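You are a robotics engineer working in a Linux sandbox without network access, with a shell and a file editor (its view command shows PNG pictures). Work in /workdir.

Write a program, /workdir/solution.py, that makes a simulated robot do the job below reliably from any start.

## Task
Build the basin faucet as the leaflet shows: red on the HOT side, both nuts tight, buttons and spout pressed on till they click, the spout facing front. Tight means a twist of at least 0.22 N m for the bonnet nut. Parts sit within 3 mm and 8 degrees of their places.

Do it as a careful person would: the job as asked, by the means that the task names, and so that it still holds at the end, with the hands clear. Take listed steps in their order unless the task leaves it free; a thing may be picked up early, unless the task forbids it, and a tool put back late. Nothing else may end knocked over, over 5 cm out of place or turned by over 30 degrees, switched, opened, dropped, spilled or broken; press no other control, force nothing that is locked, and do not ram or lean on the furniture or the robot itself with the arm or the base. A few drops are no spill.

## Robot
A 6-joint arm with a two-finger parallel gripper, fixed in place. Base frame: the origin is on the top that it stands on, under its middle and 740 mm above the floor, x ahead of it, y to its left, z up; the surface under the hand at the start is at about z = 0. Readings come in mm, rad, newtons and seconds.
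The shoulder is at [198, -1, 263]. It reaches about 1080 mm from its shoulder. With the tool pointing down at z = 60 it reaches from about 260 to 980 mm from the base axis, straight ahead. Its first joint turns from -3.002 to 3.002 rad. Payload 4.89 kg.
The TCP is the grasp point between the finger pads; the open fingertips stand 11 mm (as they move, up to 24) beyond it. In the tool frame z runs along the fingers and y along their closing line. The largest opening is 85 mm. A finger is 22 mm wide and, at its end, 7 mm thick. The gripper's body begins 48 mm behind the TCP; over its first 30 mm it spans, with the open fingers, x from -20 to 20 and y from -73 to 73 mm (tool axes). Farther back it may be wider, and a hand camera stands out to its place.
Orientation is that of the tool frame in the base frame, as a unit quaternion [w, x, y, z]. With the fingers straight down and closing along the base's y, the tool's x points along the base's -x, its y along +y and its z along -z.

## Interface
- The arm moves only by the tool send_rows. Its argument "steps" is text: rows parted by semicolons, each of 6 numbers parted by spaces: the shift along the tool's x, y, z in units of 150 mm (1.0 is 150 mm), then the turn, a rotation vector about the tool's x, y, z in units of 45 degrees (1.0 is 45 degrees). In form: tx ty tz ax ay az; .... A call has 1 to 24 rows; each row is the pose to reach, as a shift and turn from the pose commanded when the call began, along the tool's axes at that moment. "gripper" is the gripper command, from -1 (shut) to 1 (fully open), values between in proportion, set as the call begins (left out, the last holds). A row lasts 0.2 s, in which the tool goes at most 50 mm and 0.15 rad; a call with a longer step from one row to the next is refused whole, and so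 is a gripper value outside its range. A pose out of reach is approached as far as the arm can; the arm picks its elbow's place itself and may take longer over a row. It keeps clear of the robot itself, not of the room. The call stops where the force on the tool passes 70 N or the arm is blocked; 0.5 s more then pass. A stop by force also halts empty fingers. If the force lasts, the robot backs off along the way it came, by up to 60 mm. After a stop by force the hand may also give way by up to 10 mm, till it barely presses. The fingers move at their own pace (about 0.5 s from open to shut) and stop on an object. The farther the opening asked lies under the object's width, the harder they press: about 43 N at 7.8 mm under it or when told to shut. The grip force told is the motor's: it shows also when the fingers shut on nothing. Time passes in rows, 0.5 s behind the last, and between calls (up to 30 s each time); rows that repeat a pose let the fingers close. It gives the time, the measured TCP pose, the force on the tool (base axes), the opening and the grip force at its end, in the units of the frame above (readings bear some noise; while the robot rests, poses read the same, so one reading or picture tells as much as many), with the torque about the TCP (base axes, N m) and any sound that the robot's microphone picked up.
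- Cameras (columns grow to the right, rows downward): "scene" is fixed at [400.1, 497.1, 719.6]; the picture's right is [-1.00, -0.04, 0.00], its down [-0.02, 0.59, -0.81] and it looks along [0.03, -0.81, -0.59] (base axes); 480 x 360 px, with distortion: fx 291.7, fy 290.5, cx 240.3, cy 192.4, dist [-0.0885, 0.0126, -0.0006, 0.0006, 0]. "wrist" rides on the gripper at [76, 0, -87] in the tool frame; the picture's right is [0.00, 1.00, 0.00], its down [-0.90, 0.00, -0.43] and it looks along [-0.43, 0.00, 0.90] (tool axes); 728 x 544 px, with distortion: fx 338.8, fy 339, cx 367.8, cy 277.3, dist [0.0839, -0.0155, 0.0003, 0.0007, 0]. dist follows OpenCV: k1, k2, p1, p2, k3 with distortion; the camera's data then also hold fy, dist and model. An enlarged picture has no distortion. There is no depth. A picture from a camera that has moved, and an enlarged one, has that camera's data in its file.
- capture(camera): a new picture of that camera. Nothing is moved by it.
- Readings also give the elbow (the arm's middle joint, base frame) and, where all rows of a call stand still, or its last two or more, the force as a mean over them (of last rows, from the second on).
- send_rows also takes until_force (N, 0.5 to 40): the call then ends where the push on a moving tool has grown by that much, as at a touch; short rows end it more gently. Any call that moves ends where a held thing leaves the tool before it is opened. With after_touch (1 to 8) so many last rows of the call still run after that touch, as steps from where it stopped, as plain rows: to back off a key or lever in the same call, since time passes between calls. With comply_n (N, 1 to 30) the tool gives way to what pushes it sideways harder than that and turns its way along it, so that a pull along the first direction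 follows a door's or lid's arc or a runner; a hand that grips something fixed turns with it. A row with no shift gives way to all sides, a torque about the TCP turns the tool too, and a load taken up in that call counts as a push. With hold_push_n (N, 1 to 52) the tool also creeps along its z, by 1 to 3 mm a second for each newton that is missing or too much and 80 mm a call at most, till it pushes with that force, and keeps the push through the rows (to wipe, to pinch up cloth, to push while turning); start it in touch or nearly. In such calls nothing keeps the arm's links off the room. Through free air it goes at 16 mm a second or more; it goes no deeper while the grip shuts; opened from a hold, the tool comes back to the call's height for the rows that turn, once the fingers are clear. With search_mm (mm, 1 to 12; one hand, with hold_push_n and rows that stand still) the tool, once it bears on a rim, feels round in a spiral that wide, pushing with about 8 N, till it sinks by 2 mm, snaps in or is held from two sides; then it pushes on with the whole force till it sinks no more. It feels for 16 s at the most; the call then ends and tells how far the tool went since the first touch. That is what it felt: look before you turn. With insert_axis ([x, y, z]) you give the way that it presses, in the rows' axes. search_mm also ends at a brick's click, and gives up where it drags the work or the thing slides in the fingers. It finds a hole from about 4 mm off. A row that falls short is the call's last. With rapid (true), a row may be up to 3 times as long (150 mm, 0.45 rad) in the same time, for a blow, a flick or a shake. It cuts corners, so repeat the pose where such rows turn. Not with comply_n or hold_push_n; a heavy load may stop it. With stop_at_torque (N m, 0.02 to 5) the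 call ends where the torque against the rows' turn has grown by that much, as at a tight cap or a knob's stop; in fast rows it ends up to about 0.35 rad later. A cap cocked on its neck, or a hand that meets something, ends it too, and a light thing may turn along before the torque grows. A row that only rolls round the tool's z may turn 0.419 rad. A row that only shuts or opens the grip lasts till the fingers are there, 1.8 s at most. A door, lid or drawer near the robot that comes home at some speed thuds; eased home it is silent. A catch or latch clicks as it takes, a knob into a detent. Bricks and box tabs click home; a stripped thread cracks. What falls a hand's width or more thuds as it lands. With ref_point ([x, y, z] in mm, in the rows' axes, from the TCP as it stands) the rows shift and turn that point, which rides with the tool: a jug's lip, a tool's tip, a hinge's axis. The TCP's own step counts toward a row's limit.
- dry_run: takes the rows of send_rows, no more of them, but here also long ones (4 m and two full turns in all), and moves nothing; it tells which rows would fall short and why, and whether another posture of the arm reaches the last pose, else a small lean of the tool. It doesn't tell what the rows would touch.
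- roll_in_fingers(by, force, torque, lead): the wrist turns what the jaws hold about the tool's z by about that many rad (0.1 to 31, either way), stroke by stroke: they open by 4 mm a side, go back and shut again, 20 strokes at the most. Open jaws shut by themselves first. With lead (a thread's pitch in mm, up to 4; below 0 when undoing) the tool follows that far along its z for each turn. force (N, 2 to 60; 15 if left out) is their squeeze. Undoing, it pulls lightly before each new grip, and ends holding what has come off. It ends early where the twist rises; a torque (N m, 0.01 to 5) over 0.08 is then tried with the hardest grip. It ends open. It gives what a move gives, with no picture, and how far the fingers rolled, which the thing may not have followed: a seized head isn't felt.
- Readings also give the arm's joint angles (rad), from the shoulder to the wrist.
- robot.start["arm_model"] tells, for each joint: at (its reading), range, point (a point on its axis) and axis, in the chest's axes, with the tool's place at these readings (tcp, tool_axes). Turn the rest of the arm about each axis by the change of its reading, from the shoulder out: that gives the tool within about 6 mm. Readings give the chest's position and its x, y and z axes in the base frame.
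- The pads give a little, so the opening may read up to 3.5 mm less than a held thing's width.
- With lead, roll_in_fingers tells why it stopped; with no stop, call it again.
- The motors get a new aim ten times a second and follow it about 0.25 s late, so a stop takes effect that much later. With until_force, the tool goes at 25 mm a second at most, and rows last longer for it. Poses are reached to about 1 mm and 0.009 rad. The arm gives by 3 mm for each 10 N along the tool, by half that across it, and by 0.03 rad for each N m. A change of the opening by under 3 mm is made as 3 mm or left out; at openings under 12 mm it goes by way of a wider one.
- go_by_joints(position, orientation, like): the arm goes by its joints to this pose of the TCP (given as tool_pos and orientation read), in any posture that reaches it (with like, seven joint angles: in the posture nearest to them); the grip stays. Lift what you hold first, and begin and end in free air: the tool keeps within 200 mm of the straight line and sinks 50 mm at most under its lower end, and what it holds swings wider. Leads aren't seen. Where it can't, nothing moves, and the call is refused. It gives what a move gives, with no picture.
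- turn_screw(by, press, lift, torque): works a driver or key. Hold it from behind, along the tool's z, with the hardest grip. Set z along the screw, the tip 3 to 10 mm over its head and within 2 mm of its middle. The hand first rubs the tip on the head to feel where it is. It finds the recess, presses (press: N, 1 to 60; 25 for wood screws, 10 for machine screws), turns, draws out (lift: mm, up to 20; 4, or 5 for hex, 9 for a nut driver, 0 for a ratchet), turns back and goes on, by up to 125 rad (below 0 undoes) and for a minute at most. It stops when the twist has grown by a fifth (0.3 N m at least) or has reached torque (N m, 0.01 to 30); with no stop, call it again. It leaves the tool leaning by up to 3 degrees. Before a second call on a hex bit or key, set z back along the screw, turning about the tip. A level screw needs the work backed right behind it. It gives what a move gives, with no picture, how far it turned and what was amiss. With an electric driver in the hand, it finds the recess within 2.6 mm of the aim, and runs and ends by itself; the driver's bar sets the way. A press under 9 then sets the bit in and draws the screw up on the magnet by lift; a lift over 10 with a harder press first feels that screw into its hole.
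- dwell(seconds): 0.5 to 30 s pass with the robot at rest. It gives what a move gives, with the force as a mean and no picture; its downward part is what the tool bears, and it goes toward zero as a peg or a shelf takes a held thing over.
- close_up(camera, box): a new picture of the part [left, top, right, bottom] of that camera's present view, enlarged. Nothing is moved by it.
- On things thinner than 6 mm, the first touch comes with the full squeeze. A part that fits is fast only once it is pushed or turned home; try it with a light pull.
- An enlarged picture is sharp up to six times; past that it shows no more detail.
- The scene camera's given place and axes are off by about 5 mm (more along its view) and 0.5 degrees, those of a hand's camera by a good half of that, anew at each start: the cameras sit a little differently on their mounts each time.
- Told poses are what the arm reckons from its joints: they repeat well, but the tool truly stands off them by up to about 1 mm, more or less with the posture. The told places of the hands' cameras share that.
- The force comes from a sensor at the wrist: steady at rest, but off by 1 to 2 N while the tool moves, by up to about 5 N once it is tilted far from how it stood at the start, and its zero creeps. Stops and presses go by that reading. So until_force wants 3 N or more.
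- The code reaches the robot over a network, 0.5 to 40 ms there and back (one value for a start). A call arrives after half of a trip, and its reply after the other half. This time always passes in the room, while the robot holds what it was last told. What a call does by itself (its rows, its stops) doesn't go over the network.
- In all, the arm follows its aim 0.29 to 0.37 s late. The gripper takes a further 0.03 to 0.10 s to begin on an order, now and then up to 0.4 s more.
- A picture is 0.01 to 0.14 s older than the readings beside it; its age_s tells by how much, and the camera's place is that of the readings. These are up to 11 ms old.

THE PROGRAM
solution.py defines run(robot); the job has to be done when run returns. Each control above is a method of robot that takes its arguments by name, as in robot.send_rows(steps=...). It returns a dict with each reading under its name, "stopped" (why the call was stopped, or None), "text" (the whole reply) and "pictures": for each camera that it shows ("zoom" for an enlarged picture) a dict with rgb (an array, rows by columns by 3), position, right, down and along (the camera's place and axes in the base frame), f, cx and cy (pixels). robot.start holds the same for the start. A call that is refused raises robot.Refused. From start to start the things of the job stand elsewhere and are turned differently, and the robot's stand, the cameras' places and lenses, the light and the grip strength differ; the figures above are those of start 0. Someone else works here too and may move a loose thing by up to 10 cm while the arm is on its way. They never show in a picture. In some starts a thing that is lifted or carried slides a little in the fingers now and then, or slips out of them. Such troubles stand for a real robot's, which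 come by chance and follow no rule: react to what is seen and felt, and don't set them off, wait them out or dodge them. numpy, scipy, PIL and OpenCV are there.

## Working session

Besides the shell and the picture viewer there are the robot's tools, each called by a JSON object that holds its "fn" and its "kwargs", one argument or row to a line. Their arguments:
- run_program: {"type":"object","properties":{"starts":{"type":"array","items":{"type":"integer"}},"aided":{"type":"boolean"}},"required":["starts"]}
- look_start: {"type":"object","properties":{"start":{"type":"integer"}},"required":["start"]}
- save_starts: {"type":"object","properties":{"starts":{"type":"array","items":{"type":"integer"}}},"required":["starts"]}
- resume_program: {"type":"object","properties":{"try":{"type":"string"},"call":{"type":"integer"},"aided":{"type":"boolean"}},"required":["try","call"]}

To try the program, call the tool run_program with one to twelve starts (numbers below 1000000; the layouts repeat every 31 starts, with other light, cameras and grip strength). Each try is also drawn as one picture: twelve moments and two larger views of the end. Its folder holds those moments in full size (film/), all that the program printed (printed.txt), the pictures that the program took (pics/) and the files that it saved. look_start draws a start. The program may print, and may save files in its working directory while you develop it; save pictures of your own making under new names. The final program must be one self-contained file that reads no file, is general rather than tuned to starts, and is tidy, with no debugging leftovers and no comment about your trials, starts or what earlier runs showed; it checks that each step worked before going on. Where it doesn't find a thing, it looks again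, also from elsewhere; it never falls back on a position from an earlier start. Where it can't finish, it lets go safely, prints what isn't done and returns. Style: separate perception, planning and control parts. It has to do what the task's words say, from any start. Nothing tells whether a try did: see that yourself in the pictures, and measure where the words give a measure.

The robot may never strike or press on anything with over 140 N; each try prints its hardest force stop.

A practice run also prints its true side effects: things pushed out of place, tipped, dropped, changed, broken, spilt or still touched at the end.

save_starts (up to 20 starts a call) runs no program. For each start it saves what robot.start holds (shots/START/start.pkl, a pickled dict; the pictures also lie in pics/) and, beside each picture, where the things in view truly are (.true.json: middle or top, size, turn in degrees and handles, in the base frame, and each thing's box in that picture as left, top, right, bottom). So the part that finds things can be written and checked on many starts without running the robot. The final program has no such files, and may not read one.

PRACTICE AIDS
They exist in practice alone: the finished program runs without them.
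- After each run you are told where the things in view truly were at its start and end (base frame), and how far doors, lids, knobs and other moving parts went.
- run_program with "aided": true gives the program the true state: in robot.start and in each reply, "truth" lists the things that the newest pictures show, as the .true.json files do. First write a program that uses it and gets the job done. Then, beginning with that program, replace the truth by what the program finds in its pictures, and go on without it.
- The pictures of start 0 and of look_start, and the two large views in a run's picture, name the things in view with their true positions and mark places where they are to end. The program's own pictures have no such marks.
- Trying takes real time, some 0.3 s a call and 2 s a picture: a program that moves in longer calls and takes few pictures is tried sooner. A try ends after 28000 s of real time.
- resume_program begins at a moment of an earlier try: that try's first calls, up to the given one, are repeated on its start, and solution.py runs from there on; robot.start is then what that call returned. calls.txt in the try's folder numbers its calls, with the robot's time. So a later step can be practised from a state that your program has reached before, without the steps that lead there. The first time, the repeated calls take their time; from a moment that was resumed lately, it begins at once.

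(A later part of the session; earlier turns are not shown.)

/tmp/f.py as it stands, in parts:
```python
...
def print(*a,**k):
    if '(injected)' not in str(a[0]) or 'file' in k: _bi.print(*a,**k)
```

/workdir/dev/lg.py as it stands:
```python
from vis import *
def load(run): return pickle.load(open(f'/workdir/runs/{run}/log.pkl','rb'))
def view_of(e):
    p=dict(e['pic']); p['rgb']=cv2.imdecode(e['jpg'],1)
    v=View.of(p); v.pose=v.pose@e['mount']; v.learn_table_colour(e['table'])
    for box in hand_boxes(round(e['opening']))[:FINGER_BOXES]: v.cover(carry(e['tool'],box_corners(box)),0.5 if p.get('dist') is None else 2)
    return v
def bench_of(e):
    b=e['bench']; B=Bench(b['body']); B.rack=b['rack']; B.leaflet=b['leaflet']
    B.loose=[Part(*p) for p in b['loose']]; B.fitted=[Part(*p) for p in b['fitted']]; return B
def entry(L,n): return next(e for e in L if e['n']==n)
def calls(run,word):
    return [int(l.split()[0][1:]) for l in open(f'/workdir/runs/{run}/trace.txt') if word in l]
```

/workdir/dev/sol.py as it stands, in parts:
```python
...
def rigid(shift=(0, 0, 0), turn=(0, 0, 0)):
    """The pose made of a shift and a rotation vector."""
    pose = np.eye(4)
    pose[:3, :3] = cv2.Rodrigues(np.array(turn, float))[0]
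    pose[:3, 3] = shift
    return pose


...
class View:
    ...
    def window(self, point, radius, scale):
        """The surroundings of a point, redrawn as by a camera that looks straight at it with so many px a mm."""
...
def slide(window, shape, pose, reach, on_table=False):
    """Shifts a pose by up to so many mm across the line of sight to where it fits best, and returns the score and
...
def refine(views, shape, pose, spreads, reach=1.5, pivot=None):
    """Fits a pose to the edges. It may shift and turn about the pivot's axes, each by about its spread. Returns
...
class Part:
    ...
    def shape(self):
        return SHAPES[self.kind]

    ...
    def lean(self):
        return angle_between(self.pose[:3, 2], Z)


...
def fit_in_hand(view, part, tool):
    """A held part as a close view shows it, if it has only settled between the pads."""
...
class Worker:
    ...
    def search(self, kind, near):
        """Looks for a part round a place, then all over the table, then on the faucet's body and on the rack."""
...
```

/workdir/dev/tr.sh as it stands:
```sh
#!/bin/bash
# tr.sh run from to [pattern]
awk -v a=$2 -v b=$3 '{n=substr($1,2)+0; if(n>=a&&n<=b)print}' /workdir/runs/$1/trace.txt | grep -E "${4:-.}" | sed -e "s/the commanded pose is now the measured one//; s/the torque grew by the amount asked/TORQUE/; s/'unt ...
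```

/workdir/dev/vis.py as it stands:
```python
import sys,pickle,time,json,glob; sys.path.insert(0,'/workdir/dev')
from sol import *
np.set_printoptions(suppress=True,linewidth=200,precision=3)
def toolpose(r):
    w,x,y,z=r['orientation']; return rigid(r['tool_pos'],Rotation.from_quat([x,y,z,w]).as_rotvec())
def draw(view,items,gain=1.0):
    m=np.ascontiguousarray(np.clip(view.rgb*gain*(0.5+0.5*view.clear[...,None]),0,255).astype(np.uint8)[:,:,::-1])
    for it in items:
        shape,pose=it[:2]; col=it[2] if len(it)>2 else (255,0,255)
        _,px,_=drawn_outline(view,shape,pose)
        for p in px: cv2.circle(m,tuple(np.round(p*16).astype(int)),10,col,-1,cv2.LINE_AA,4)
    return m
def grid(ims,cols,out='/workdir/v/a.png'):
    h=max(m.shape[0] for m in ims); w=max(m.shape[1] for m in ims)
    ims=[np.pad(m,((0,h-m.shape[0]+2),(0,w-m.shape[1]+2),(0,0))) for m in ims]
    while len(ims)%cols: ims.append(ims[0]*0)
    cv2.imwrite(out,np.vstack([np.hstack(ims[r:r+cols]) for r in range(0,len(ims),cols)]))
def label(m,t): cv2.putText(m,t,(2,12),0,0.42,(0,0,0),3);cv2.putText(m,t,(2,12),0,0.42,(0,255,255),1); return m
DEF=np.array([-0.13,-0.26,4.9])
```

View /workdir/v/a.png

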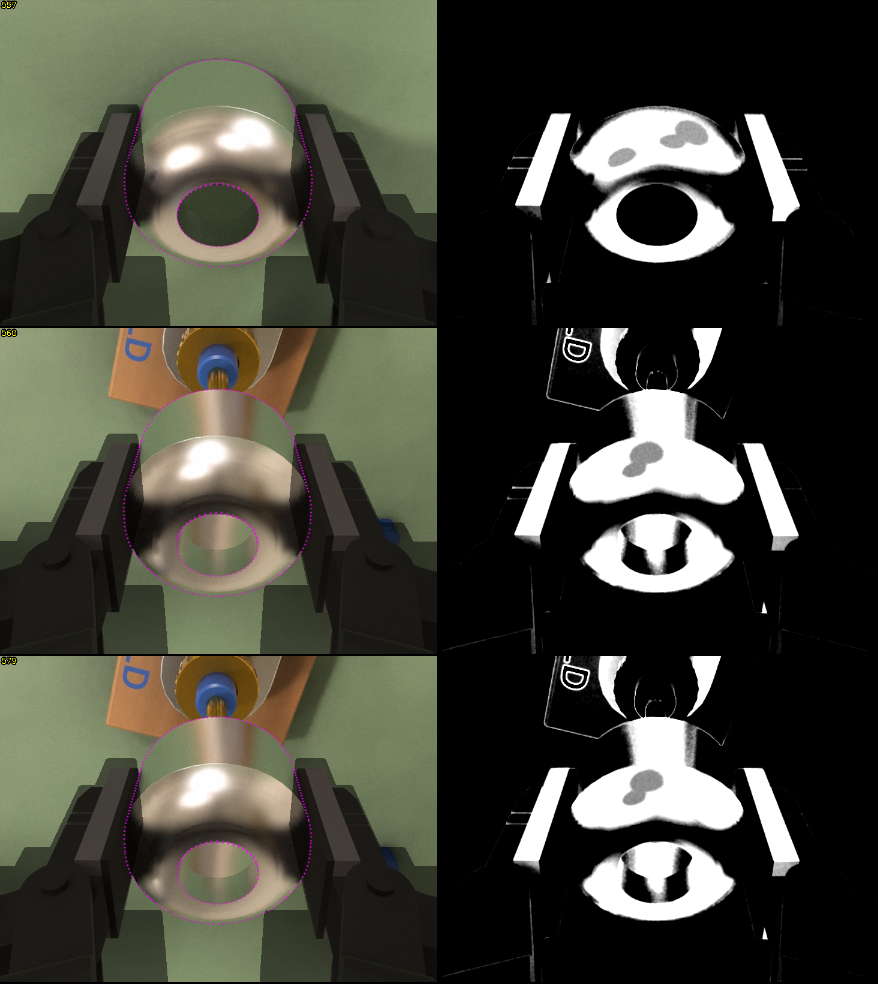

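```bash
cd /workdir && sed -n 1,295p src/10_shapes.py
```

```text
# =====================================================================================================================
# Models: the solids that pictures are compared with and that the hand has to keep clear of
# =====================================================================================================================


class Turned:
    """A solid of revolution. Its profile runs anticlockwise in (radius, height); a corner may name the material
    from there on, and a fourth entry marks a crease that shows in pictures."""

    def __init__(self, *profile, pose=None):
        self.pose = np.eye(4) if pose is None else pose
        self.corners = np.array([corner[:2] for corner in profile], float)
        self.creases = np.array([len(corner) > 3 for corner in profile])
        self.materials = []
        for corner in profile:
            self.materials.append(corner[2] if len(corner) > 2 and corner[2] else self.materials[-1])
        self.spans = np.roll(self.corners, -1, 0) - self.corners
        self.normals = unit(self.spans[:, ::-1] * [1, -1])
        self.low = self.corners[:, 1].min() - 1
        mirrored = [((self.corners * [side, 1] + [30, -self.low]) * 10).round().astype(np.int32) for side in (1, -1)]
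        section = np.zeros((int((self.corners[:, 1].max() + 1 - self.low) * 10), 600), np.uint8)
        for half in mirrored:
            cv2.fillPoly(section, [half], 1)
        self.section = cv2.erode(section, np.ones((5, 5), np.uint8))[:, 300:] > 0

    def contains(self, points):
        rows = np.clip((points[..., 2] - self.low) * 10, 0, len(self.section) - 1).astype(int)
        columns = np.minimum(np.hypot(points[..., 0], points[..., 1]) * 10, 299).astype(int)
        return self.section[rows, columns]

    def _along(self, index, spacing):
        count = max(1, round(np.linalg.norm(self.spans[index]) / spacing))
        return self.corners[index] + np.outer((np.arange(count) + 0.5) / count, self.spans[index])

    @staticmethod
    def _ring(radius, spacing):
        angles = np.linspace(0, 2 * np.pi, max(8, round(2 * np.pi * radius / spacing)), endpoint=False)
        return np.column_stack([np.cos(angles), np.sin(angles), 0 * angles])

    def outline(self, eye, spacing):
        """Points and tangents of the creases and of the silhouette, as seen from the eye."""
        points, tangents = [np.zeros((0, 3))], [np.zeros((0, 3))]
        for index, (radius, height) in enumerate(self.corners):
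            if radius > 0:
                out = self._ring(radius, spacing)
                ring = radius * out + height * Z
                before, after = (((eye - ring) * (n[0] * out + n[1] * Z)).sum(1) > 0
                                 for n in self.normals[[index - 1, index]])
                shown = before | after if self.creases[index] else before ^ after
                points.append(ring[shown])
                tangents.append(np.cross(Z, out[shown]))
            outward, upward = self.normals[index]
            if outward > 0.05:
                radii, heights = self._along(index, spacing).T
                cosine = (radii - upward * (eye[2] - heights) / outward) / max(np.hypot(*eye[:2]), 1e-6)
                shown = np.abs(cosine) < 0.97
                for side in (1, -1):
                    angles = heading(eye) + side * np.arccos(cosine[shown])
                    out = np.column_stack([np.cos(angles), np.sin(angles), 0 * angles])
                    points.append(radii[shown, None] * out + heights[shown, None] * Z)
                    tangents.append(self.spans[index, 0] * out + self.spans[index, 1] * Z)
        return np.vstack(points), unit(np.vstack(tangents))

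    def skin(self, spacing):
        """Points of the surface, their normals times their areas, and their materials."""
        points, normals, materials = [], [], []
        for index, normal in enumerate(self.normals):
            circles = self._along(index, spacing)
            for radius, height in circles[circles[:, 0] > 0]:
                out = self._ring(radius, spacing)
                area = 2 * np.pi * radius / len(out) * np.linalg.norm(self.spans[index]) / len(circles)
                points.append(radius * out + height * Z)
                normals.append(area * (normal[0] * out + normal[1] * Z))
                materials += [self.materials[index]] * len(out)
        return np.vstack(points), np.vstack(normals), np.array(materials)


class Pipe:
    """A bent tube whose axis lies in the x-z plane."""

    def __init__(self, path, radius, material):
        self.path, self.radius, self.material, self.pose = np.array(path, float), radius, material, np.eye(4)

    def _axis(self, spacing):
        run = np.r_[0, np.cumsum(np.linalg.norm(np.diff(self.path, axis=0), axis=1))]
        at = np.arange(spacing / 2, run[-1], spacing)
        points = np.column_stack([np.interp(at, run, coordinate) for coordinate in self.path.T])
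        return points, unit(np.gradient(points, axis=0))

    def contains(self, points):
        inside = np.zeros(points.shape[:-1], bool)
        near = np.abs(points[..., 1]) < self.radius
        apart = np.linalg.norm(points[near][:, None] - self._axis(5)[0], axis=-1).min(1)
        inside[near] = apart < self.radius - 0.5
        return inside

    def outline(self, eye, spacing):
        points, tangents = self._axis(spacing)
        aside = self.radius * unit(np.cross(tangents, eye - points))
        return np.vstack([points + aside, points - aside]), np.vstack([tangents, tangents])

    def skin(self, spacing):
        points, tangents = self._axis(2 * spacing)
        angles = np.linspace(0, 2 * np.pi, 12, endpoint=False)
        normals = np.vstack([np.cos(a) * Y + np.sin(a) * np.cross(Y, tangents) for a in angles])
        area = 2 * np.pi * self.radius / len(angles) * 2 * spacing
        return np.tile(points, (12, 1)) + self.radius * normals, area * normals, np.full(len(normals), self.material)


class Slab:
    """A block about the z axis; the straight stretches of its upper edges show in pictures."""

    def __init__(self, length, width, bottom, top, material, rounding=0):
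        self.half, self.bottom, self.top = np.array([length, width]) / 2, bottom, top
        self.material, self.rounding, self.pose = material, rounding, np.eye(4)

    def contains(self, points):
        return ((np.abs(points[..., :2]) < self.half - 0.3).all(-1)
                & (points[..., 2] > self.bottom) & (points[..., 2] < self.top - 0.3))

    def outline(self, eye, spacing):
        a, b = self.half
        xs, ys = (np.arange(self.rounding + 2 - h, h - self.rounding - 2, 2 * spacing) for h in self.half)
        long, short = lattice(xs, [-b, b], [self.top]), lattice([-a, a], ys, [self.top])
        return np.vstack([long, short]), np.vstack([np.tile(X, (len(long), 1)), np.tile(Y, (len(short), 1))])

    def skin(self, spacing):
        points = lattice(*(np.arange(3 - h, h - 2, 3 * spacing) for h in self.half), [self.top])
        return points, np.tile(9 * spacing ** 2 * Z, (len(points), 1)), np.full(len(points), self.material)


class Shape:
    """Several solids that make one thing."""

    def __init__(self, *solids, spacing=1.2):
        self.solids, self.spacing = solids, spacing

    @cached_property
    def skin(self):
        pieces = [(solid.pose, *solid.skin(2.0)) for solid in self.solids]
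        return (np.vstack([carry(pose, points) for pose, points, _, _ in pieces]),
                np.vstack([normals @ pose[:3, :3].T for pose, _, normals, _ in pieces]),
                np.concatenate([materials for _, _, _, materials in pieces]))

    @cached_property
    def hull(self):
        """The surface thinned out to about one point in each 3 mm."""
        points = self.skin[0]
        return points[np.unique((points / 3).round(), axis=0, return_index=True)[1]]

    @cached_property
    def middle(self):
        return (self.skin[0].min(0) + self.skin[0].max(0)) / 2

    @cached_property
    def top(self):
        return self.skin[0][:, 2].max()

    @cached_property
    def radius(self):
        return np.linalg.norm(self.skin[0] - self.middle, axis=1).max()

    def hides(self, points, eye, depth=None):
        """Which points the shape covers from the eye."""
        steps = np.geomspace(0.6, depth or 2 * self.radius, 48)
        rays = points[:, None] + steps[:, None] * unit(eye - points)[:, None]
        return np.any([solid.contains(carry(inverse(solid.pose), rays)).any(1) for solid in self.solids], 0)

    def outline(self, eye):
        pieces = [(solid.pose, *solid.outline(carry(inverse(solid.pose), eye), self.spacing)) for solid in self.solids]
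        points = np.vstack([carry(pose, points) for pose, points, _ in pieces])
        tangents = np.vstack([tangents @ pose[:3, :3].T for pose, _, tangents in pieces])
        shown = ~self.hides(points, eye)
        return points[shown], tangents[shown]

    def face(self, eye, most=260):
        """Points of the surface that the eye sees, with their apparent areas and their materials."""
        points, normals, materials = self.skin
        areas = (normals * unit(eye - points)).sum(1)
        chosen = np.flatnonzero(areas > 0.15 * np.linalg.norm(normals, axis=1))
        chosen = chosen[np.linspace(0, len(chosen) - 1, min(most, len(chosen))).astype(int)]
        chosen = chosen[~self.hides(points[chosen], eye)]
        return points[chosen], areas[chosen], materials[chosen]


CREASE = True


def cartridge_shape(colour):
    return Shape(Turned((0, 0, colour), (8, 0), (9, 1), (9, 26, "any"), (12.5, 26, None, CREASE),
                        (12.5, 29, None, CREASE), (8.5, 29, colour, CREASE), (8.5, 46), (7.5, 47),
                        (4, 47, "any", CREASE), (4, 73), (3, 74), (0, 74)))


def button_shape(colour):
    return Shape(Turned((0, 9, "any"), (4.3, 9), (4.3, 0, colour, CREASE), (9, 0), (9, 10), (8.5, 13.5), (5, 14.7),
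                        (0, 15.2)), spacing=0.8)


HANDLE_HEIGHT = 18.0


def handle_shape():
    hub = Turned((4.3, 0, "white", CREASE), (10.5, 0), (10.5, 17), (9.5, 18), (4.3, 18, "any", CREASE))
    arms = [Turned((0, 9, "white"), (3.8, 9), (5.7, 23.5), (5.7, 26), (3.3, 28.5), (0, 28.5),
                   pose=frame(Z, level(k * np.pi / 2), 9.5 * Z)) for k in range(4)]
    return Shape(hub, *arms)


BEND = [(40 - 40 * np.cos(angle), 0, 106 + 40 * np.sin(angle)) for angle in np.linspace(0, np.pi, 9)]


def spout_shape(girth=1.0, material="chrome"):
    socket = Turned((7.8 * girth, 0, material), (12.5 * girth, 0), (12.5 * girth, 24, None, CREASE),
                    (9.5 * girth, 34, None, CREASE), (7.8 * girth, 34))
    nozzle = Turned((0, 0, material), (10 * girth, 0), (10 * girth, 12, None, CREASE), (0, 12), pose=rigid((80, 0, 86)))
    return Shape(socket, nozzle, Pipe([(0, 0, 34), *BEND, (80, 0, 98)], 8 * girth, material), spacing=2.0)


BOSS_X = {"red": -52.0, "blue": 52.0}
PLATE_TOP, BOSS_TOP, SPIGOT_TOP, GUIDE_TOP = 50.0, 64.0, 78.0, 55.0
SPIGOT_AT, GUIDE_AT = (0.0, -6.0), (0.0, 18.0)
THREAD_PITCH, THREAD_LENGTH = 1.5, 4.5

# The body's x runs from HOT to COLD, its y to the back.
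BODY = Shape(
    Slab(160, 54, 28, PLATE_TOP, "any", rounding=28),
    *(Turned((9.5, 40, "any"), (13.3, 40), (13.3, PLATE_TOP, "brass"), (13.3, BOSS_TOP - 1), (12.5, BOSS_TOP),
             (9.5, BOSS_TOP, "any", CREASE), pose=rigid((x, 0, 0))) for x in BOSS_X.values()),
    Turned((0, 40, "brass"), (7.5, 40), (7.5, SPIGOT_TOP - 1.2), (6.3, SPIGOT_TOP), (0, SPIGOT_TOP),
           pose=rigid((*SPIGOT_AT, 0))))
RACK = Shape(
    Slab(210, 55, 0, 22, "wood"),
    *(Turned((9.5, 21.9, "any"), (10, 21.9), (10, 22), (9.5, 22, None, CREASE), pose=rigid((x, 0, 0)))
      for x in (-78.75, -26.25)))
RACK_TOP = 22.0
RACKED = {"spout": (78.75, 0, RACK_TOP), "rod": (26.25, 0, 4)}

KNOB_PROFILE = ((4.5, 100), (5.8, 102), (6.5, 112), (6.5, 115), (4, 118, None, CREASE), (0, 118))
KNOB = Shape(Turned((0, 100, "chrome"), *KNOB_PROFILE), spacing=0.7)

SHAPES = {
    "red cartridge": cartridge_shape("red"),
    "blue cartridge": cartridge_shape("blue"),
    "nut": Shape(Turned((13.5, 0, "brass", CREASE), (18, 0), (18, 13.3), (17.3, 14), (9, 14, "any", CREASE),
                        (9, 7), (13.5, 7))),
    "cover": Shape(Turned((0, 26, "any"), (20, 22), (20, 0, None, CREASE), (22.5, 0), (22.5, 24), (21.6, 27.8),
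                          (19, 31, "white"), (15.1, 33.2), (10.5, 34), (9, 34, "any", CREASE), (9, 33.5, "dark"), (0, 33.5))),
    "handle": handle_shape(),
    "red button": button_shape("red"),
    "blue button": button_shape("blue"),
    "seal": Shape(Turned((7.8, 1, "rubber"), (8.8, 0), (11.5, 0), (12.5, 1), (12.5, 8), (11.5, 9), (8.8, 9),
                         (7.8, 8)), spacing=1.0),
    "spout": spout_shape(),
    "rod": Shape(Turned((0, 0, "chrome"), (2, 0), (2, 100), *KNOB_PROFILE)),
}
# Lying chrome mirrors the table along its sides, so that only a bright core of it shows.
CORES = {"spout": spout_shape(0.7, "white"),
         "rod": Shape(Turned((0, 0, "white"), (1.4, 0), (1.4, 101), (4.2, 102), (4.6, 115), (2.8, 117.5), (0, 117.5)))}
# Points along their axes, each with the radius there.
SPINES = {"spout": np.array([(0, 0, z, 12.5 if z < 25 else 8) for z in (2, 4, 8, 14, 22, *range(36, 100, 10))]
                            + [(*point, 8) for point in BEND] + [(80, 0, z, 10) for z in (96, 92, 88)]),
          "rod": np.array([(0, 0, z, 2 if z < 100 else 6) for z in (2, *range(4, 99, 7), *range(103, 116, 2))])}
# How far a part's axis leans, in degrees, in each way that it can lie other than standing.
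TOPPLED_LEANS = {"red cartridge": (82, 100), "blue cartridge": (82, 100), "red button": (90, 180),
                 "blue button": (90, 180), "nut": (90, 180), "cover": (90, 180), "handle": (), "seal": (90,),
                 "rod": (87.5,), "spout": (91.5, -91.5)}

MOST_OPENING, FINGER_BOXES, CAMERA_AT = 85.0, 10, (76, 0, -87)


def fingertip(opening):
    """How far the fingertips stand beyond the TCP."""
    return float(np.sqrt(57.15 ** 2 - (opening / 2 - 5) ** 2) - 32.5)


@cache
def hand_boxes(opening):
    """The hand as boxes in the tool frame, each as its lowest and highest corner: pads, other finger links, the rest."""
    tip, inner = fingertip(opening), opening / 2
    finger = [((-11, inner, tip - 37.5), (11, inner + 7, tip)),
              ((-7, inner + 7, tip - 38), (7, inner + 13, tip - 7)),
              ((-14, inner + 1, tip - 47), (14, inner + 14, tip - 38)),
              ((-14, inner + 10, tip - 62), (14, inner + 33, tip - 43)),
              ((-20, min(inner, 8), -60), (20, inner + 36, tip - 58))]
    mirrored = [((a[0], -b[1], a[2]), (b[0], -a[1], b[2])) for a, b in finger]
    rest = [((-20, -74, -98), (20, 74, -48)), ((-38, -38, -200), (38, 38, -98)), ((-58, -15, -121), (-33, 15, -79)),
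            ((38, -15, -124), (100, 15, -81))]
    return np.array([box for pair in zip(finger, mirrored) for box in pair] + rest, float)


def box_corners(box):
    return lattice(*box.T)
```

```bash
cd /workdir && ls runs | tr '\n' ' '; echo; cat runs/0{31,35,39}*/trace.txt | grep 'fit_in_hand' | python3 -c "
import sys,re,collections,numpy as np
d=collections.defaultdict(list)
for l in sys.stdin:
    m=re.search(r'-> (.*)@\[(.*)\] lean(\S+) q(\S+)',l)
    if m:
        z=float(m[2].split()[2]); d[m[1],z>60].append(float(m[4]))
for k in sorted(d): print(k,len(d[k]),np.percentile(d[k],[0,2,10,50]).round(2))
"
```

```text
003_start7 004_start7 005_start7 006_start7 007_start31 007_start47 008_start31 009_start7 010_start7 011_start7 012_start7 013_start7 014_start7 015_start10 015_start12 015_start18 015_start25 015_start26 015_start7 016_start7 017_start1 017_start10 017_start18 017_start7 018_start0 018_start13 018_start14 018_start15 018_start16 018_start2 018_start26 018_start27 018_start28 018_start3 018_start4 018_start6 019_start13 019_start14 019_start16 020_start7 021_start2 021_start7 022_start4 022_start7 023_start4 023_start7 024_start4 024_start7 025_start4 025_start7 026_start27 026_start7 027_start28 028_start25 028_start28 029_start7 030_start1 030_start7 031_start62 031_start65 031_start66 031_start68 031_start72 031_start75 031_start76 031_start77 031_start78 031_start87 031_start88 031_start90 032_start87 034_start72 035_start101 035_start104 035_start111 035_start115 035_start94 035_start98 037_start98 038_start101 039_start104 039_start115 039_start126 039_start133 039_start94 039_start98 
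('blue button', False) 30 [0.5  0.56 0.63 0.7 ]
('blue button', True) 24 [0.53 0.54 0.56 0.78]
('blue cartridge', False) 44 [0.24 0.29 0.55 0.8 ]
('blue cartridge', True) 21 [0.32 0.42 0.72 0.85]
('cover', False) 110 [0.11 0.12 0.19 0.64]
('cover', True) 54 [0.12 0.27 0.31 0.37]
('handle', False) 69 [0.61 0.61 0.63 0.69]
('handle', True) 39 [0.55 0.55 0.59 0.64]
('nut', False) 63 [0.45 0.5  0.61 0.83]
('nut', True) 49 [0.47 0.5  0.53 0.77]
('red button', False) 29 [0.59 0.6  0.61 0.69]
('red button', True) 19 [0.54 0.55 0.58 0.64]
('red cartridge', False) 50 [0.21 0.34 0.7  0.79]
('red cartridge', True) 22 [0.76 0.76 0.78 0.82]
('rod', False) 10 [0.49 0.5  0.52 0.55]
('rod', True) 10 [0.56 0.57 0.59 0.78]
('seal', False) 35 [0.62 0.63 0.72 0.78]
('seal', True) 25 [0.06 0.06 0.07 0.76]
('spout', False) 10 [0.44 0.44 0.46 0.55]
('spout', True) 10 [0.38 0.39 0.42 0.62]
```

```bash
cd /workdir && grep -H 'fit_in_hand' runs/0{31,35,39}*/trace.txt | grep -E 'q0\.[0-2]' | grep -v cover | cut -c1-150; echo; grep -H 'fit_in_hand' runs/0{31,35,39}*/trace.txt | grep -E 'q0\.[0-2]' | grep cover | cut -c1-150
```

```text
runs/031_start66/trace.txt:[380 586s] fit_in_hand  -> seal@[  0.9  -6.1 144.4] lean0.2 q0.07 
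runs/031_start66/trace.txt:[428 657s] fit_in_hand  -> seal@[ -1.1  -5.6 145.4] lean0.3 q0.08 
runs/031_start76/trace.txt:[410 671s] fit_in_hand  -> seal@[ -1.6  -5.8 145.4] lean0.2 q0.06 
runs/031_start76/trace.txt:[436 711s] fit_in_hand  -> seal@[ -1.   -5.4 144.9] lean0.3 q0.06 
runs/035_start104/trace.txt:[113 208s] fit_in_hand  -> blue cartridge@[91.3 63.2  9.4] lean81.7 q0.24 
runs/039_start133/trace.txt:[62 128s] fit_in_hand  -> red cartridge@[ -64.2 -227.1   12.2] lean81.9 q0.21 

runs/031_start65/trace.txt:[225 363s] fit_in_hand  -> cover@[-51.6   1.1 145.3] lean0.1 q0.27 
runs/031_start77/trace.txt:[231 382s] fit_in_hand  -> cover@[-51.8   0.7 144.7] lean0.1 q0.28 
runs/031_start77/trace.txt:[252 425s] fit_in_hand  -> cover@[-52.2   0.5 145.9] lean0.1 q0.12 
runs/035_start104/trace.txt:[452 762s] fit_in_hand  -> cover@[ -42.7 -242.1   22.2] lean88.6 q0.14 
runs/035_start104/trace.txt:[517 890s] fit_in_hand  -> cover@[  -3.7 -247.6   22.3] lean87.1 q0.11 
runs/035_start111/trace.txt:[453 793s] fit_in_hand  -> cover@[ 107.6 -221.9   22.6] lean90.3 q0.12 
runs/035_start94/trace.txt:[581 1084s] fit_in_hand  -> cover@[-196.5 -164.5   25.5] lean92.2 q0.15 
runs/035_start94/trace.txt:[652 1232s] fit_in_hand  -> cover@[-201.4 -161.    22.8] lean88.4 q0.20 
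runs/039_start104/trace.txt:[495 860s] fit_in_hand  -> cover@[ -43.6 -198.3   22.6] lean88.2 q0.13 
runs/039_start104/trace.txt:[579 1012s] fit_in_hand  -> cover@[  1.6 153.4  23.6] lean91.9 q0.22 
runs/039_start104/trace.txt:[686 1225s] fit_in_hand  -> cover@[ 41.8 162.1  22.8] lean88.2 q0.19 
runs/039_start115/trace.txt:[400 702s] fit_in_hand  -> cover@[ -81.9 -213.    24.6] lean87.7 q0.17 
runs/039_start115/trace.txt:[471 842s] fit_in_hand  -> cover@[ -84.1 -196.2   24.4] lean90.4 q0.12 
runs/039_start133/trace.txt:[514 883s] fit_in_hand  -> cover@[  33.7 -241.5   22.6] lean90.1 q0.25 
runs/039_start133/trace.txt:[560 959s] fit_in_hand  -> cover@[ 52.5   0.3 145.4] lean0.2 q0.29 
runs/039_start94/trace.txt:[366 660s] fit_in_hand  -> cover@[  26.  -143.6   22.9] lean90.5 q0.11 
runs/039_start94/trace.txt:[406 742s] fit_in_hand  -> cover@[   0.  -200.7   22.3] lean88.4 q0.18 
runs/039_start94/trace.txt:[473 871s] fit_in_hand  -> cover@[   0.1 -201.9   23.1] lean88.3 q0.18 
runs/039_start98/trace.txt:[678 1234s] fit_in_hand  -> cover@[ -32.7 -248.1   23.5] lean90.3 q0.20 
runs/039_start98/trace.txt:[747 1371s] fit_in_hand  -> cover@[ -43.2 -199.1   22.9] lean89.0 q0.18 
```

```bash
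cd /workdir/dev && cat > t24.py <<'E'
from lg import *
ims=[]
for run,n in (('031_start66',380),('031_start76',410),('031_start77',252),('035_start104',452),('039_start94',366),('039_start133',62)):
    L=load(run); e=entry(L,n); v=view_of(e); p=Part(e['load'][0],e['tool']@e['load'][1])
    s=fit_in_hand(v,p,e['tool']); shape=p.look
    sc,pose=refine([v],shape,p.pose,(1.5,.7,.05,.003,.004,1e-5),1.2,e['tool']@rigid(15*Z))
    w=v.window(p.middle,shape.radius+10,2.5)
    print(n,s.score,sc,slide(w,shape,pose,1)[0])
    ims.append(label(draw(v,[(shape,s.pose)],1.3),str(n)))
grid([cv2.resize(m,None,fx=0.6,fy=0.6) for m in ims],2)
E
python3 t24.py; cd ..; W=170 dev/tr.sh 031_start66 376 392
```

```text
380 0.07110840264103922 0.2281794399023056 0.02215977446664362
410 0.058583438859495726 0.23352593183517456 0.013379097960410601
252 0.11799245120882539 0.2074390947818756 0.0671147285756641
452 0.1404636234379218 0.3605789542198181 0.0560576550521779
366 0.11327769505131141 0.2375718057155609 0.05368592516518745
62 0.21164930644337127 0.4883788824081421 0.24373517395817143
[376 580s] send 1 {g: -0.48} [-158.3 -199.7 26.8] j6 -1.607 F [-0.7, 0.0, -0.5] Mz 0.04 w 22.8 g 0.1 stopped in row 1: the held thing left the tool; 
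[376 580s] pinch <<run_path>.Arm object at 0x7fe51a106900> 22.80 -> 22.80 
[377 580s] truth [('t seal', (-158.5, -199.8), 0.0, 0, 60.0)]
[377 580s] fit_in_hand -> seal@[-158.2 -199.2 0.9] lean0.0 q0.71 
[377 580s] fit_slipped -> seal@[-158.4 -201.2 -1.9] lean1.0 q0.82 
[377 580s] check_load 3.50 -> True 
[380 586s] fit_in_hand -> seal@[ 0.9 -6.1 144.4] lean0.2 q0.07 
[380 586s] fit_slipped -> seal@[ -0.2 -9.7 132.2] lean0.9 q0.11 
[380 586s] check_load -> False 
[381 587s] send 2 [ -0.2 -6.2 192.5] j6 -0.974 F [-0.7, 0.1, -1.2] Mz -0.02 w 22.4 g 0.2 
[383 593s] send 2 [-159.6 -200.5 67.3] j6 -1.082 F [-1.3, -0.2, -0.4] Mz 0.02 w 22.4 g 0.0 
[383 593s] bring spout seal -> Placing(c10.0 o43 seat0 [-160. -200. -0.]) 
[384 596s] send 15 {uf: 4} [-160.4 -200. 31. ] j6 -1.082 F [-0.4, -0.3, 3.5] Mz 0.0 w 22.4 g 0.2 stopped in row 13: touch
[385 597s] send 1 {g: 0.01} [-160. -200.1 30.3] j6 -1.084 F [-0.6, 0.2, 0.7] Mz 0.01 w 43.6 g 0.6 
[386 598s] send 2 [-160.1 -200. 52. ] j6 -1.082 F [-1.0, -0.1, -1.2] Mz 0.0 w 43.6 g 0.1 
[386 598s] set_down Placing(c10.0 o43 seat0 [-160. -200. -0.]) -> None 
[388 599s] bench seal[-132 -210]0.77
[389 599s] pinpoint -> seal@[-131.7 -210. 0.3] lean0.0 q0.98 
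```

View /workdir/v/a.png

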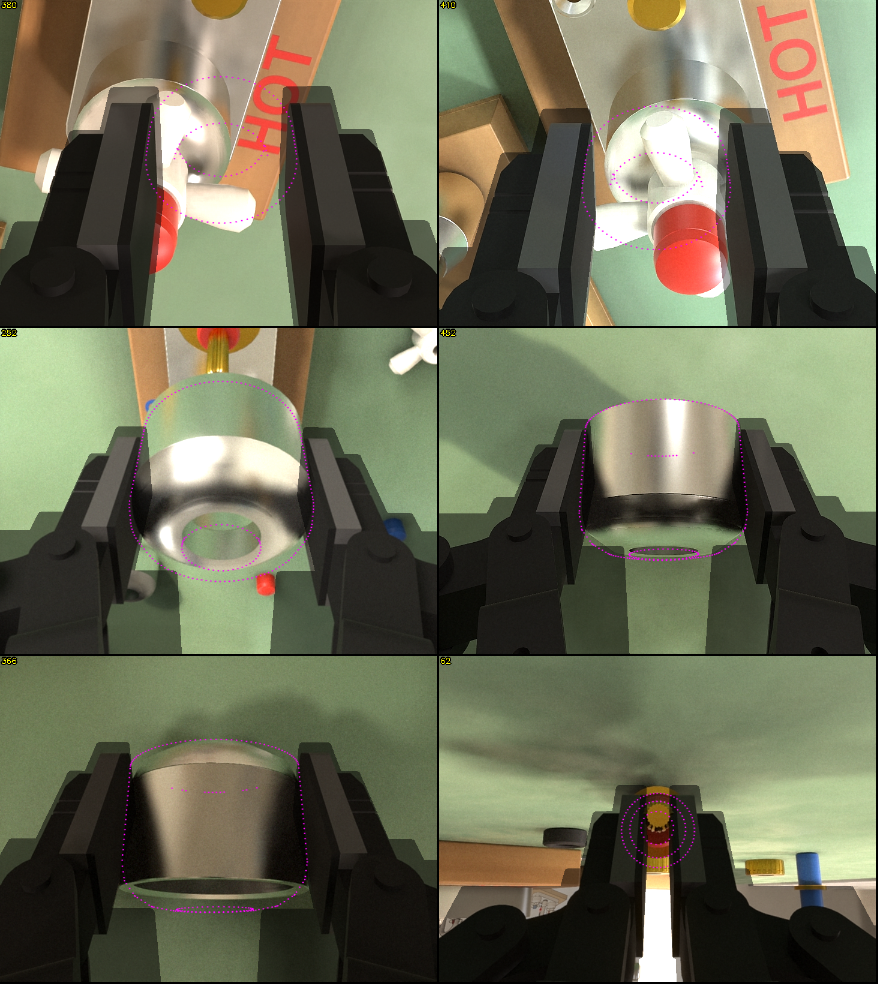

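```bash
cd /workdir; W=190 dev/tr.sh 031_start66 370 377;  W=190 dev/tr.sh 031_start66 392 404 'send|pinch|check';  W=190 dev/tr.sh 031_start66 418 430 'send|pinch|check'; echo; W=190 dev/tr.sh 031_start76 400 411 'send|pinch|check'; W=190 dev/tr.sh 031_start76 425 437 'send|pinch|check'; cat src/70_arm.py
```

```text
[370 572s] truth [('t seal', (-159.5, -199.8), 0.0, 0, 60.0)]
[370 572s] pinpoint -> seal@[-158.7 -199.5 0.9] lean0.0 q0.98 
[371 573s] send 2 [-158.3 -199.9 58.9] j6 -1.607 F [-0.8, -0.2, 0.0] Mz 0.03 w 43.2 g 0.1 
[372 575s] send 8 {uf: 6} [-158.3 -199.7 27.3] j6 -1.607 F [-0.9, -0.3, 0.0] Mz 0.04 w 43.2 g 0.1 
[373 576s] send 1 {g: -0.32} [-158.3 -199.7 27.3] j6 -1.607 F [-0.9, -0.2, 0.1] Mz 0.03 w 29.2 g 0.1 
[374 578s] send 1 {g: -0.46} [-158.4 -199.7 27.3] j6 -1.607 F [-1.1, -0.4, 0.2] Mz 0.04 w 23.6 g 1.2 
[375 579s] send 1 {g: -0.32} [-158.3 -199.7 27.2] j6 -1.607 F [-1.0, -0.1, -0.3] Mz 0.04 w 29.2 g 0.1 
[376 580s] send 1 {g: -0.48} [-158.3 -199.7 26.8] j6 -1.607 F [-0.7, 0.0, -0.5] Mz 0.04 w 22.8 g 0.1 stopped in row 1: the held thing left the tool; 
[376 580s] pinch <<run_path>.Arm object at 0x7fe51a106900> 22.80 -> 22.80 
[377 580s] truth [('t seal', (-158.5, -199.8), 0.0, 0, 60.0)]
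[377 580s] fit_in_hand -> seal@[-158.2 -199.2 0.9] lean0.0 q0.71 
[377 580s] fit_slipped -> seal@[-158.4 -201.2 -1.9] lean1.0 q0.82 
[377 580s] check_load 3.50 -> True 
[397 612s] send 2 [-131.3 -209.5 58.7] j6 -0.037 F [-0.4, -0.1, -0.2] Mz 0.02 w 43.6 g 0.1 
[398 614s] send 8 {uf: 6} [-131.2 -210.1 26.8] j6 -0.037 F [-0.6, -0.3, -0.3] Mz 0.01 w 43.6 g 0.0 
[399 615s] send 1 {g: -0.32} [-131.2 -210.1 26.8] j6 -0.037 F [-0.6, 0.1, -0.4] Mz 0.0 w 28.4 g 0.1 
[400 616s] send 1 {g: -0.46} [-131.2 -210. 26.9] j6 -0.037 F [-0.6, 0.0, 0.1] Mz 0.0 w 22.8 g 1.0 
[400 616s] pinch <<run_path>.Arm object at 0x7fe51a106900> 22.80 -> 22.80 
[401 616s] check_load 3.50 -> True 
[404 622s] check_load -> False 
[421 647s] send 2 [-117.8 -198.7 59.2] j6 -1.63 F [-0.7, 0.0, -0.2] Mz 0.03 w 42.8 g 0.1 
[422 650s] send 8 {uf: 6} [-117.7 -198.9 27.1] j6 -1.63 F [-0.7, 0.0, 0.1] Mz 0.04 w 42.8 g 0.1 
[423 650s] send 1 {g: -0.32} [-117.7 -198.9 27. ] j6 -1.63 F [-0.4, 0.1, 0.2] Mz 0.04 w 28.8 g 0.1 
[424 652s] send 1 {g: -0.46} [-117.7 -198.9 27.1] j6 -1.63 F [-0.6, 0.1, 0.5] Mz 0.03 w 23.2 g 2.0 
[424 652s] pinch <<run_path>.Arm object at 0x7fe51a106900> 22.80 -> 23.20 
[425 652s] check_load 3.50 -> True 
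[428 657s] check_load -> False 
[429 658s] send 2 [ 0.5 -6.2 193.7] j6 -0.981 F [-1.1, 0.3, -1.1] Mz 0.0 w 22.8 g 0.0 

[403 661s] send 2 [-256. 20.7 59.9] j6 0.709 F [0.2, 0.3, 0.4] Mz 0.0 w 42.8 g 0.1 
[404 664s] send 8 {uf: 6} [-256.1 20.3 27.7] j6 0.709 F [0.6, 0.2, 0.1] Mz 0.01 w 42.8 g 0.1 
[405 665s] send 1 {g: -0.32} [-256.1 20.3 27.7] j6 0.709 F [0.4, 0.6, 0.3] Mz 0.01 w 28.8 g 0.0 
[406 666s] send 1 {g: -0.46} [-256.1 20.3 27.8] j6 0.709 F [0.5, 0.3, 0.6] Mz 0.0 w 23.2 g 1.4 
[406 666s] pinch <<run_path>.Arm object at 0x7fe56e5fe900> 22.80 -> 23.20 
[407 666s] check_load 3.50 -> True 
[410 671s] check_load -> False 
[411 673s] send 2 [ -0. -6.4 194.3] j6 -0.599 F [0.8, -0.2, -0.7] Mz -0.01 w 22.8 g 0.1 
[429 701s] send 2 [-256.2 21.2 59. ] j6 0.705 F [0.3, -0.3, -0.4] Mz 0.02 w 42.8 g 0.1 
[430 703s] send 8 {uf: 6} [-256.1 21.1 26.5] j6 0.705 F [0.3, 0.1, 0.0] Mz 0.01 w 42.8 g 0.1 
[431 704s] send 1 {g: -0.32} [-256.1 21.1 26.5] j6 0.705 F [0.2, 0.2, 0.2] Mz 0.01 w 28.8 g 0.0 
[432 706s] send 1 {g: -0.46} [-256.1 21.1 26.6] j6 0.705 F [0.2, 0.3, 0.2] Mz 0.02 w 23.2 g 1.2 
[432 706s] pinch <<run_path>.Arm object at 0x7fe56e5fe900> 22.80 -> 23.20 
[433 706s] check_load 3.50 -> True 
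[436 711s] check_load -> False 
[437 713s] send 2 [ -0.8 -6.2 192.9] j6 -0.6 F [0.8, 0.2, -0.4] Mz 0.0 w 22.8 g 0.1 
# =====================================================================================================================
# Control: the arm, the gripper and the hand camera
# =====================================================================================================================

AIM_STEP, AIM_TURN = 1.0, 0.009
GIVE = np.array([0.15, 0.15, 0.3])  # mm for each N, along the tool's axes
USUAL_TABLE_COLOUR = np.array([-0.13, -0.26, 4.9])


class Arm:
    """Moves the tool and keeps the latest readings. Rows count from the commanded pose, which the arm follows in
    steps of a millimetre and half a degree, so that pose is tracked beside the measured one."""

    def __init__(self, robot):
        self.robot = robot
        self.kinematics = Kinematics(robot.start)
        self.offset, self.sounds = np.zeros(3), []
        self.note(robot.start)
        self.aim = self.pose

    def note(self, reply):
        w, x, y, z = reply["orientation"]
        self.pose = rigid(reply["tool_pos"] + self.offset, Rotation.from_quat([x, y, z, w]).as_rotvec())
        self.opening, self.stopped = reply["width"], reply["stopped"]
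        self.force, self.moment = np.array(reply["wrist_force"]), np.array(reply["moment"])
        self.listen(reply)

    def listen(self, reply):
        self.sounds += [line for line in reply["text"].splitlines() if line.startswith("heard")]

    def heard(self, *words):
        return any(word in sound for word in words for sound in self.sounds)

    def adopt_offset(self, offset):
        self.offset, self.pose, self.aim = offset, shifted(self.pose, offset), shifted(self.aim, offset)

    def as_text(self, poses):
        rows, turn = [], np.zeros(3)
        for step in (inverse(self.aim) @ pose for pose in poses):
            turn = min((turn_of(step) + laps * 2 * np.pi * unit(turn_of(step)) for laps in (0, -1, 1)),
                       key=lambda option: np.linalg.norm(option - turn))
            rows.append(" ".join(f"{value:.6f}" for value in (*step[:3, 3] / 150, *turn / (np.pi / 4))))
        return "; ".join(rows)

    def rows(self, poses, opening=None, **options):
        """One call through these poses."""
        if opening is not None:
            options["gripper"] = float(np.clip(2 * opening / MOST_OPENING - 1, -1, 1))
        reply = self.robot.send_rows(steps=self.as_text(poses), **options)
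        self.note(reply)
        if "on the row's line" in reply["text"]:
            self.aim = min(paced([self.aim, *poses], 0.2, 0.002), key=lambda pose: separation(pose, self.pose))
        elif self.stopped:
            self.aim = self.pose
        elif "hold_push_n" in options:
            self.aim = self.pose @ rigid(-GIVE * (self.force @ self.pose[:3, :3]))
        else:
            self.aim = poses[-1]
        if np.linalg.norm(self.force) < 4:
            self.stopped = self.stopped or ("fell short" if separation(self.aim, self.pose) > 8 else None)
            self.correct_aim()

    def correct_aim(self):
        shift, turn = self.pose[:3, 3] - self.aim[:3, 3], turn_of(self.pose @ inverse(self.aim))
        shift, turn = (off - np.clip(off, -most, most) for off, most in ((shift, 0.7 * AIM_STEP), (turn, 0.7 * AIM_TURN)))
        self.aim = rigid(self.aim[:3, 3] + shift, turn) @ shifted(self.aim, -self.aim[:3, 3])

    def follow(self, poses, opening=None, **options):
        """Goes through the poses and comes to rest; tells whether nothing stopped it."""
        poses = [*poses, poses[-1]]
        for first in range(0, len(poses), 24):
            self.rows(poses[first:first + 24], opening, **options)
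            if self.stopped:
                return False
        return True

    def line(self, end, step=35.0, **options):
        return self.follow(paced([self.aim, end], step, 0.12), **options)

    def shift(self, by, step=35.0, **options):
        return self.line(shifted(self.aim, by), step, **options)

    def swing(self, point, angle, **options):
        """Turns the tool clockwise round the vertical through a point."""
        straight = self.aim[2, 2] < -0.9995
        axis = self.aim if straight else frame(X, -Z, point)
        angles = np.linspace(0, angle, 1 + max(1, int(np.ceil(abs(angle) / (0.35 if straight else 0.14)))))[1:]
        return self.follow([axis @ rigid(turn=step * Z) @ inverse(axis) @ self.aim for step in angles], **options)

    def push(self, poses, force, **options):
        """Goes through the poses while pushing straight down."""
        self.rows(poses, hold_push_n=force, insert_axis=[float(share) for share in -self.aim[2, :3]], **options)

    def twist_about(self, point):
        """The torque on the tool about the vertical through a point."""
        return float(self.moment[2] + np.cross(self.pose[:3, 3] - point, self.force)[2] / 1000)

    def grip(self, opening):
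        self.rows([self.aim], opening)
        return self.opening

    def pinch(self, opening):
        """Closes on something soft to about this opening, which the fingers only hit from near by."""
        asked = opening
        for _ in range(4):
            self.grip(opening + 6)
            miss = self.grip(asked) - opening
            if abs(miss) < 0.7:
                break
            asked -= 0.7 * np.clip(miss, -1.5, 1.5)
        return self.opening

    def can_follow(self, poses):
        chosen = np.unique(np.linspace(0, len(poses) - 1, 24).round().astype(int))
        return not self.robot.dry_run(steps=self.as_text([poses[index] for index in chosen])).get("would fall short")


class Camera:
    """Takes pictures with the hand camera, corrected for the way it truly sits on its mount."""

    def __init__(self, robot, arm):
        self.robot, self.arm, self.mount = robot, arm, np.eye(4)
        self.scene, self.lens = (View.of(robot.start["pictures"][name]) for name in ("scene", "wrist"))
        self.scene.learn_table_colour(USUAL_TABLE_COLOUR)
        self.table_colour = self.scene.table_colour
        self.on_tool = inverse(arm.pose) @ self.lens.pose

    def _view(self, reply, name):
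        self.arm.listen(reply)
        view = View.of(reply["pictures"][name])
        view.pose = view.pose @ self.mount
        view.learn_table_colour(self.table_colour)
        return view

    def wide(self):
        view = self._view(self.robot.capture(camera="wrist"), "wrist")
        self.table_colour = view.table_colour
        self.mask_fingers(view, 2)
        return view

    def zoom(self, point, radius):
        """A close view of so many mm round a point."""
        lens = replace(self.lens, pose=self.arm.pose @ self.on_tool)
        size = np.array(lens.rgb.shape[1::-1])
        half = np.minimum(max(1.1 * radius * lens.scale_at(point), 45) * size / size[1], size / 2)
        middle = np.clip(lens.project(point), half, size - half)
        box = [float(edge) for edge in (*(middle - half), *(middle + half))]
        view = self._view(self.robot.close_up(camera="wrist", box=box), "zoom")
        self.mask_fingers(view, 0.5)
        return view

    def mask_fingers(self, view, margin):
        for box in hand_boxes(round(self.arm.opening))[:FINGER_BOXES]:
            view.cover(carry(self.arm.pose, box_corners(box)), margin)
```

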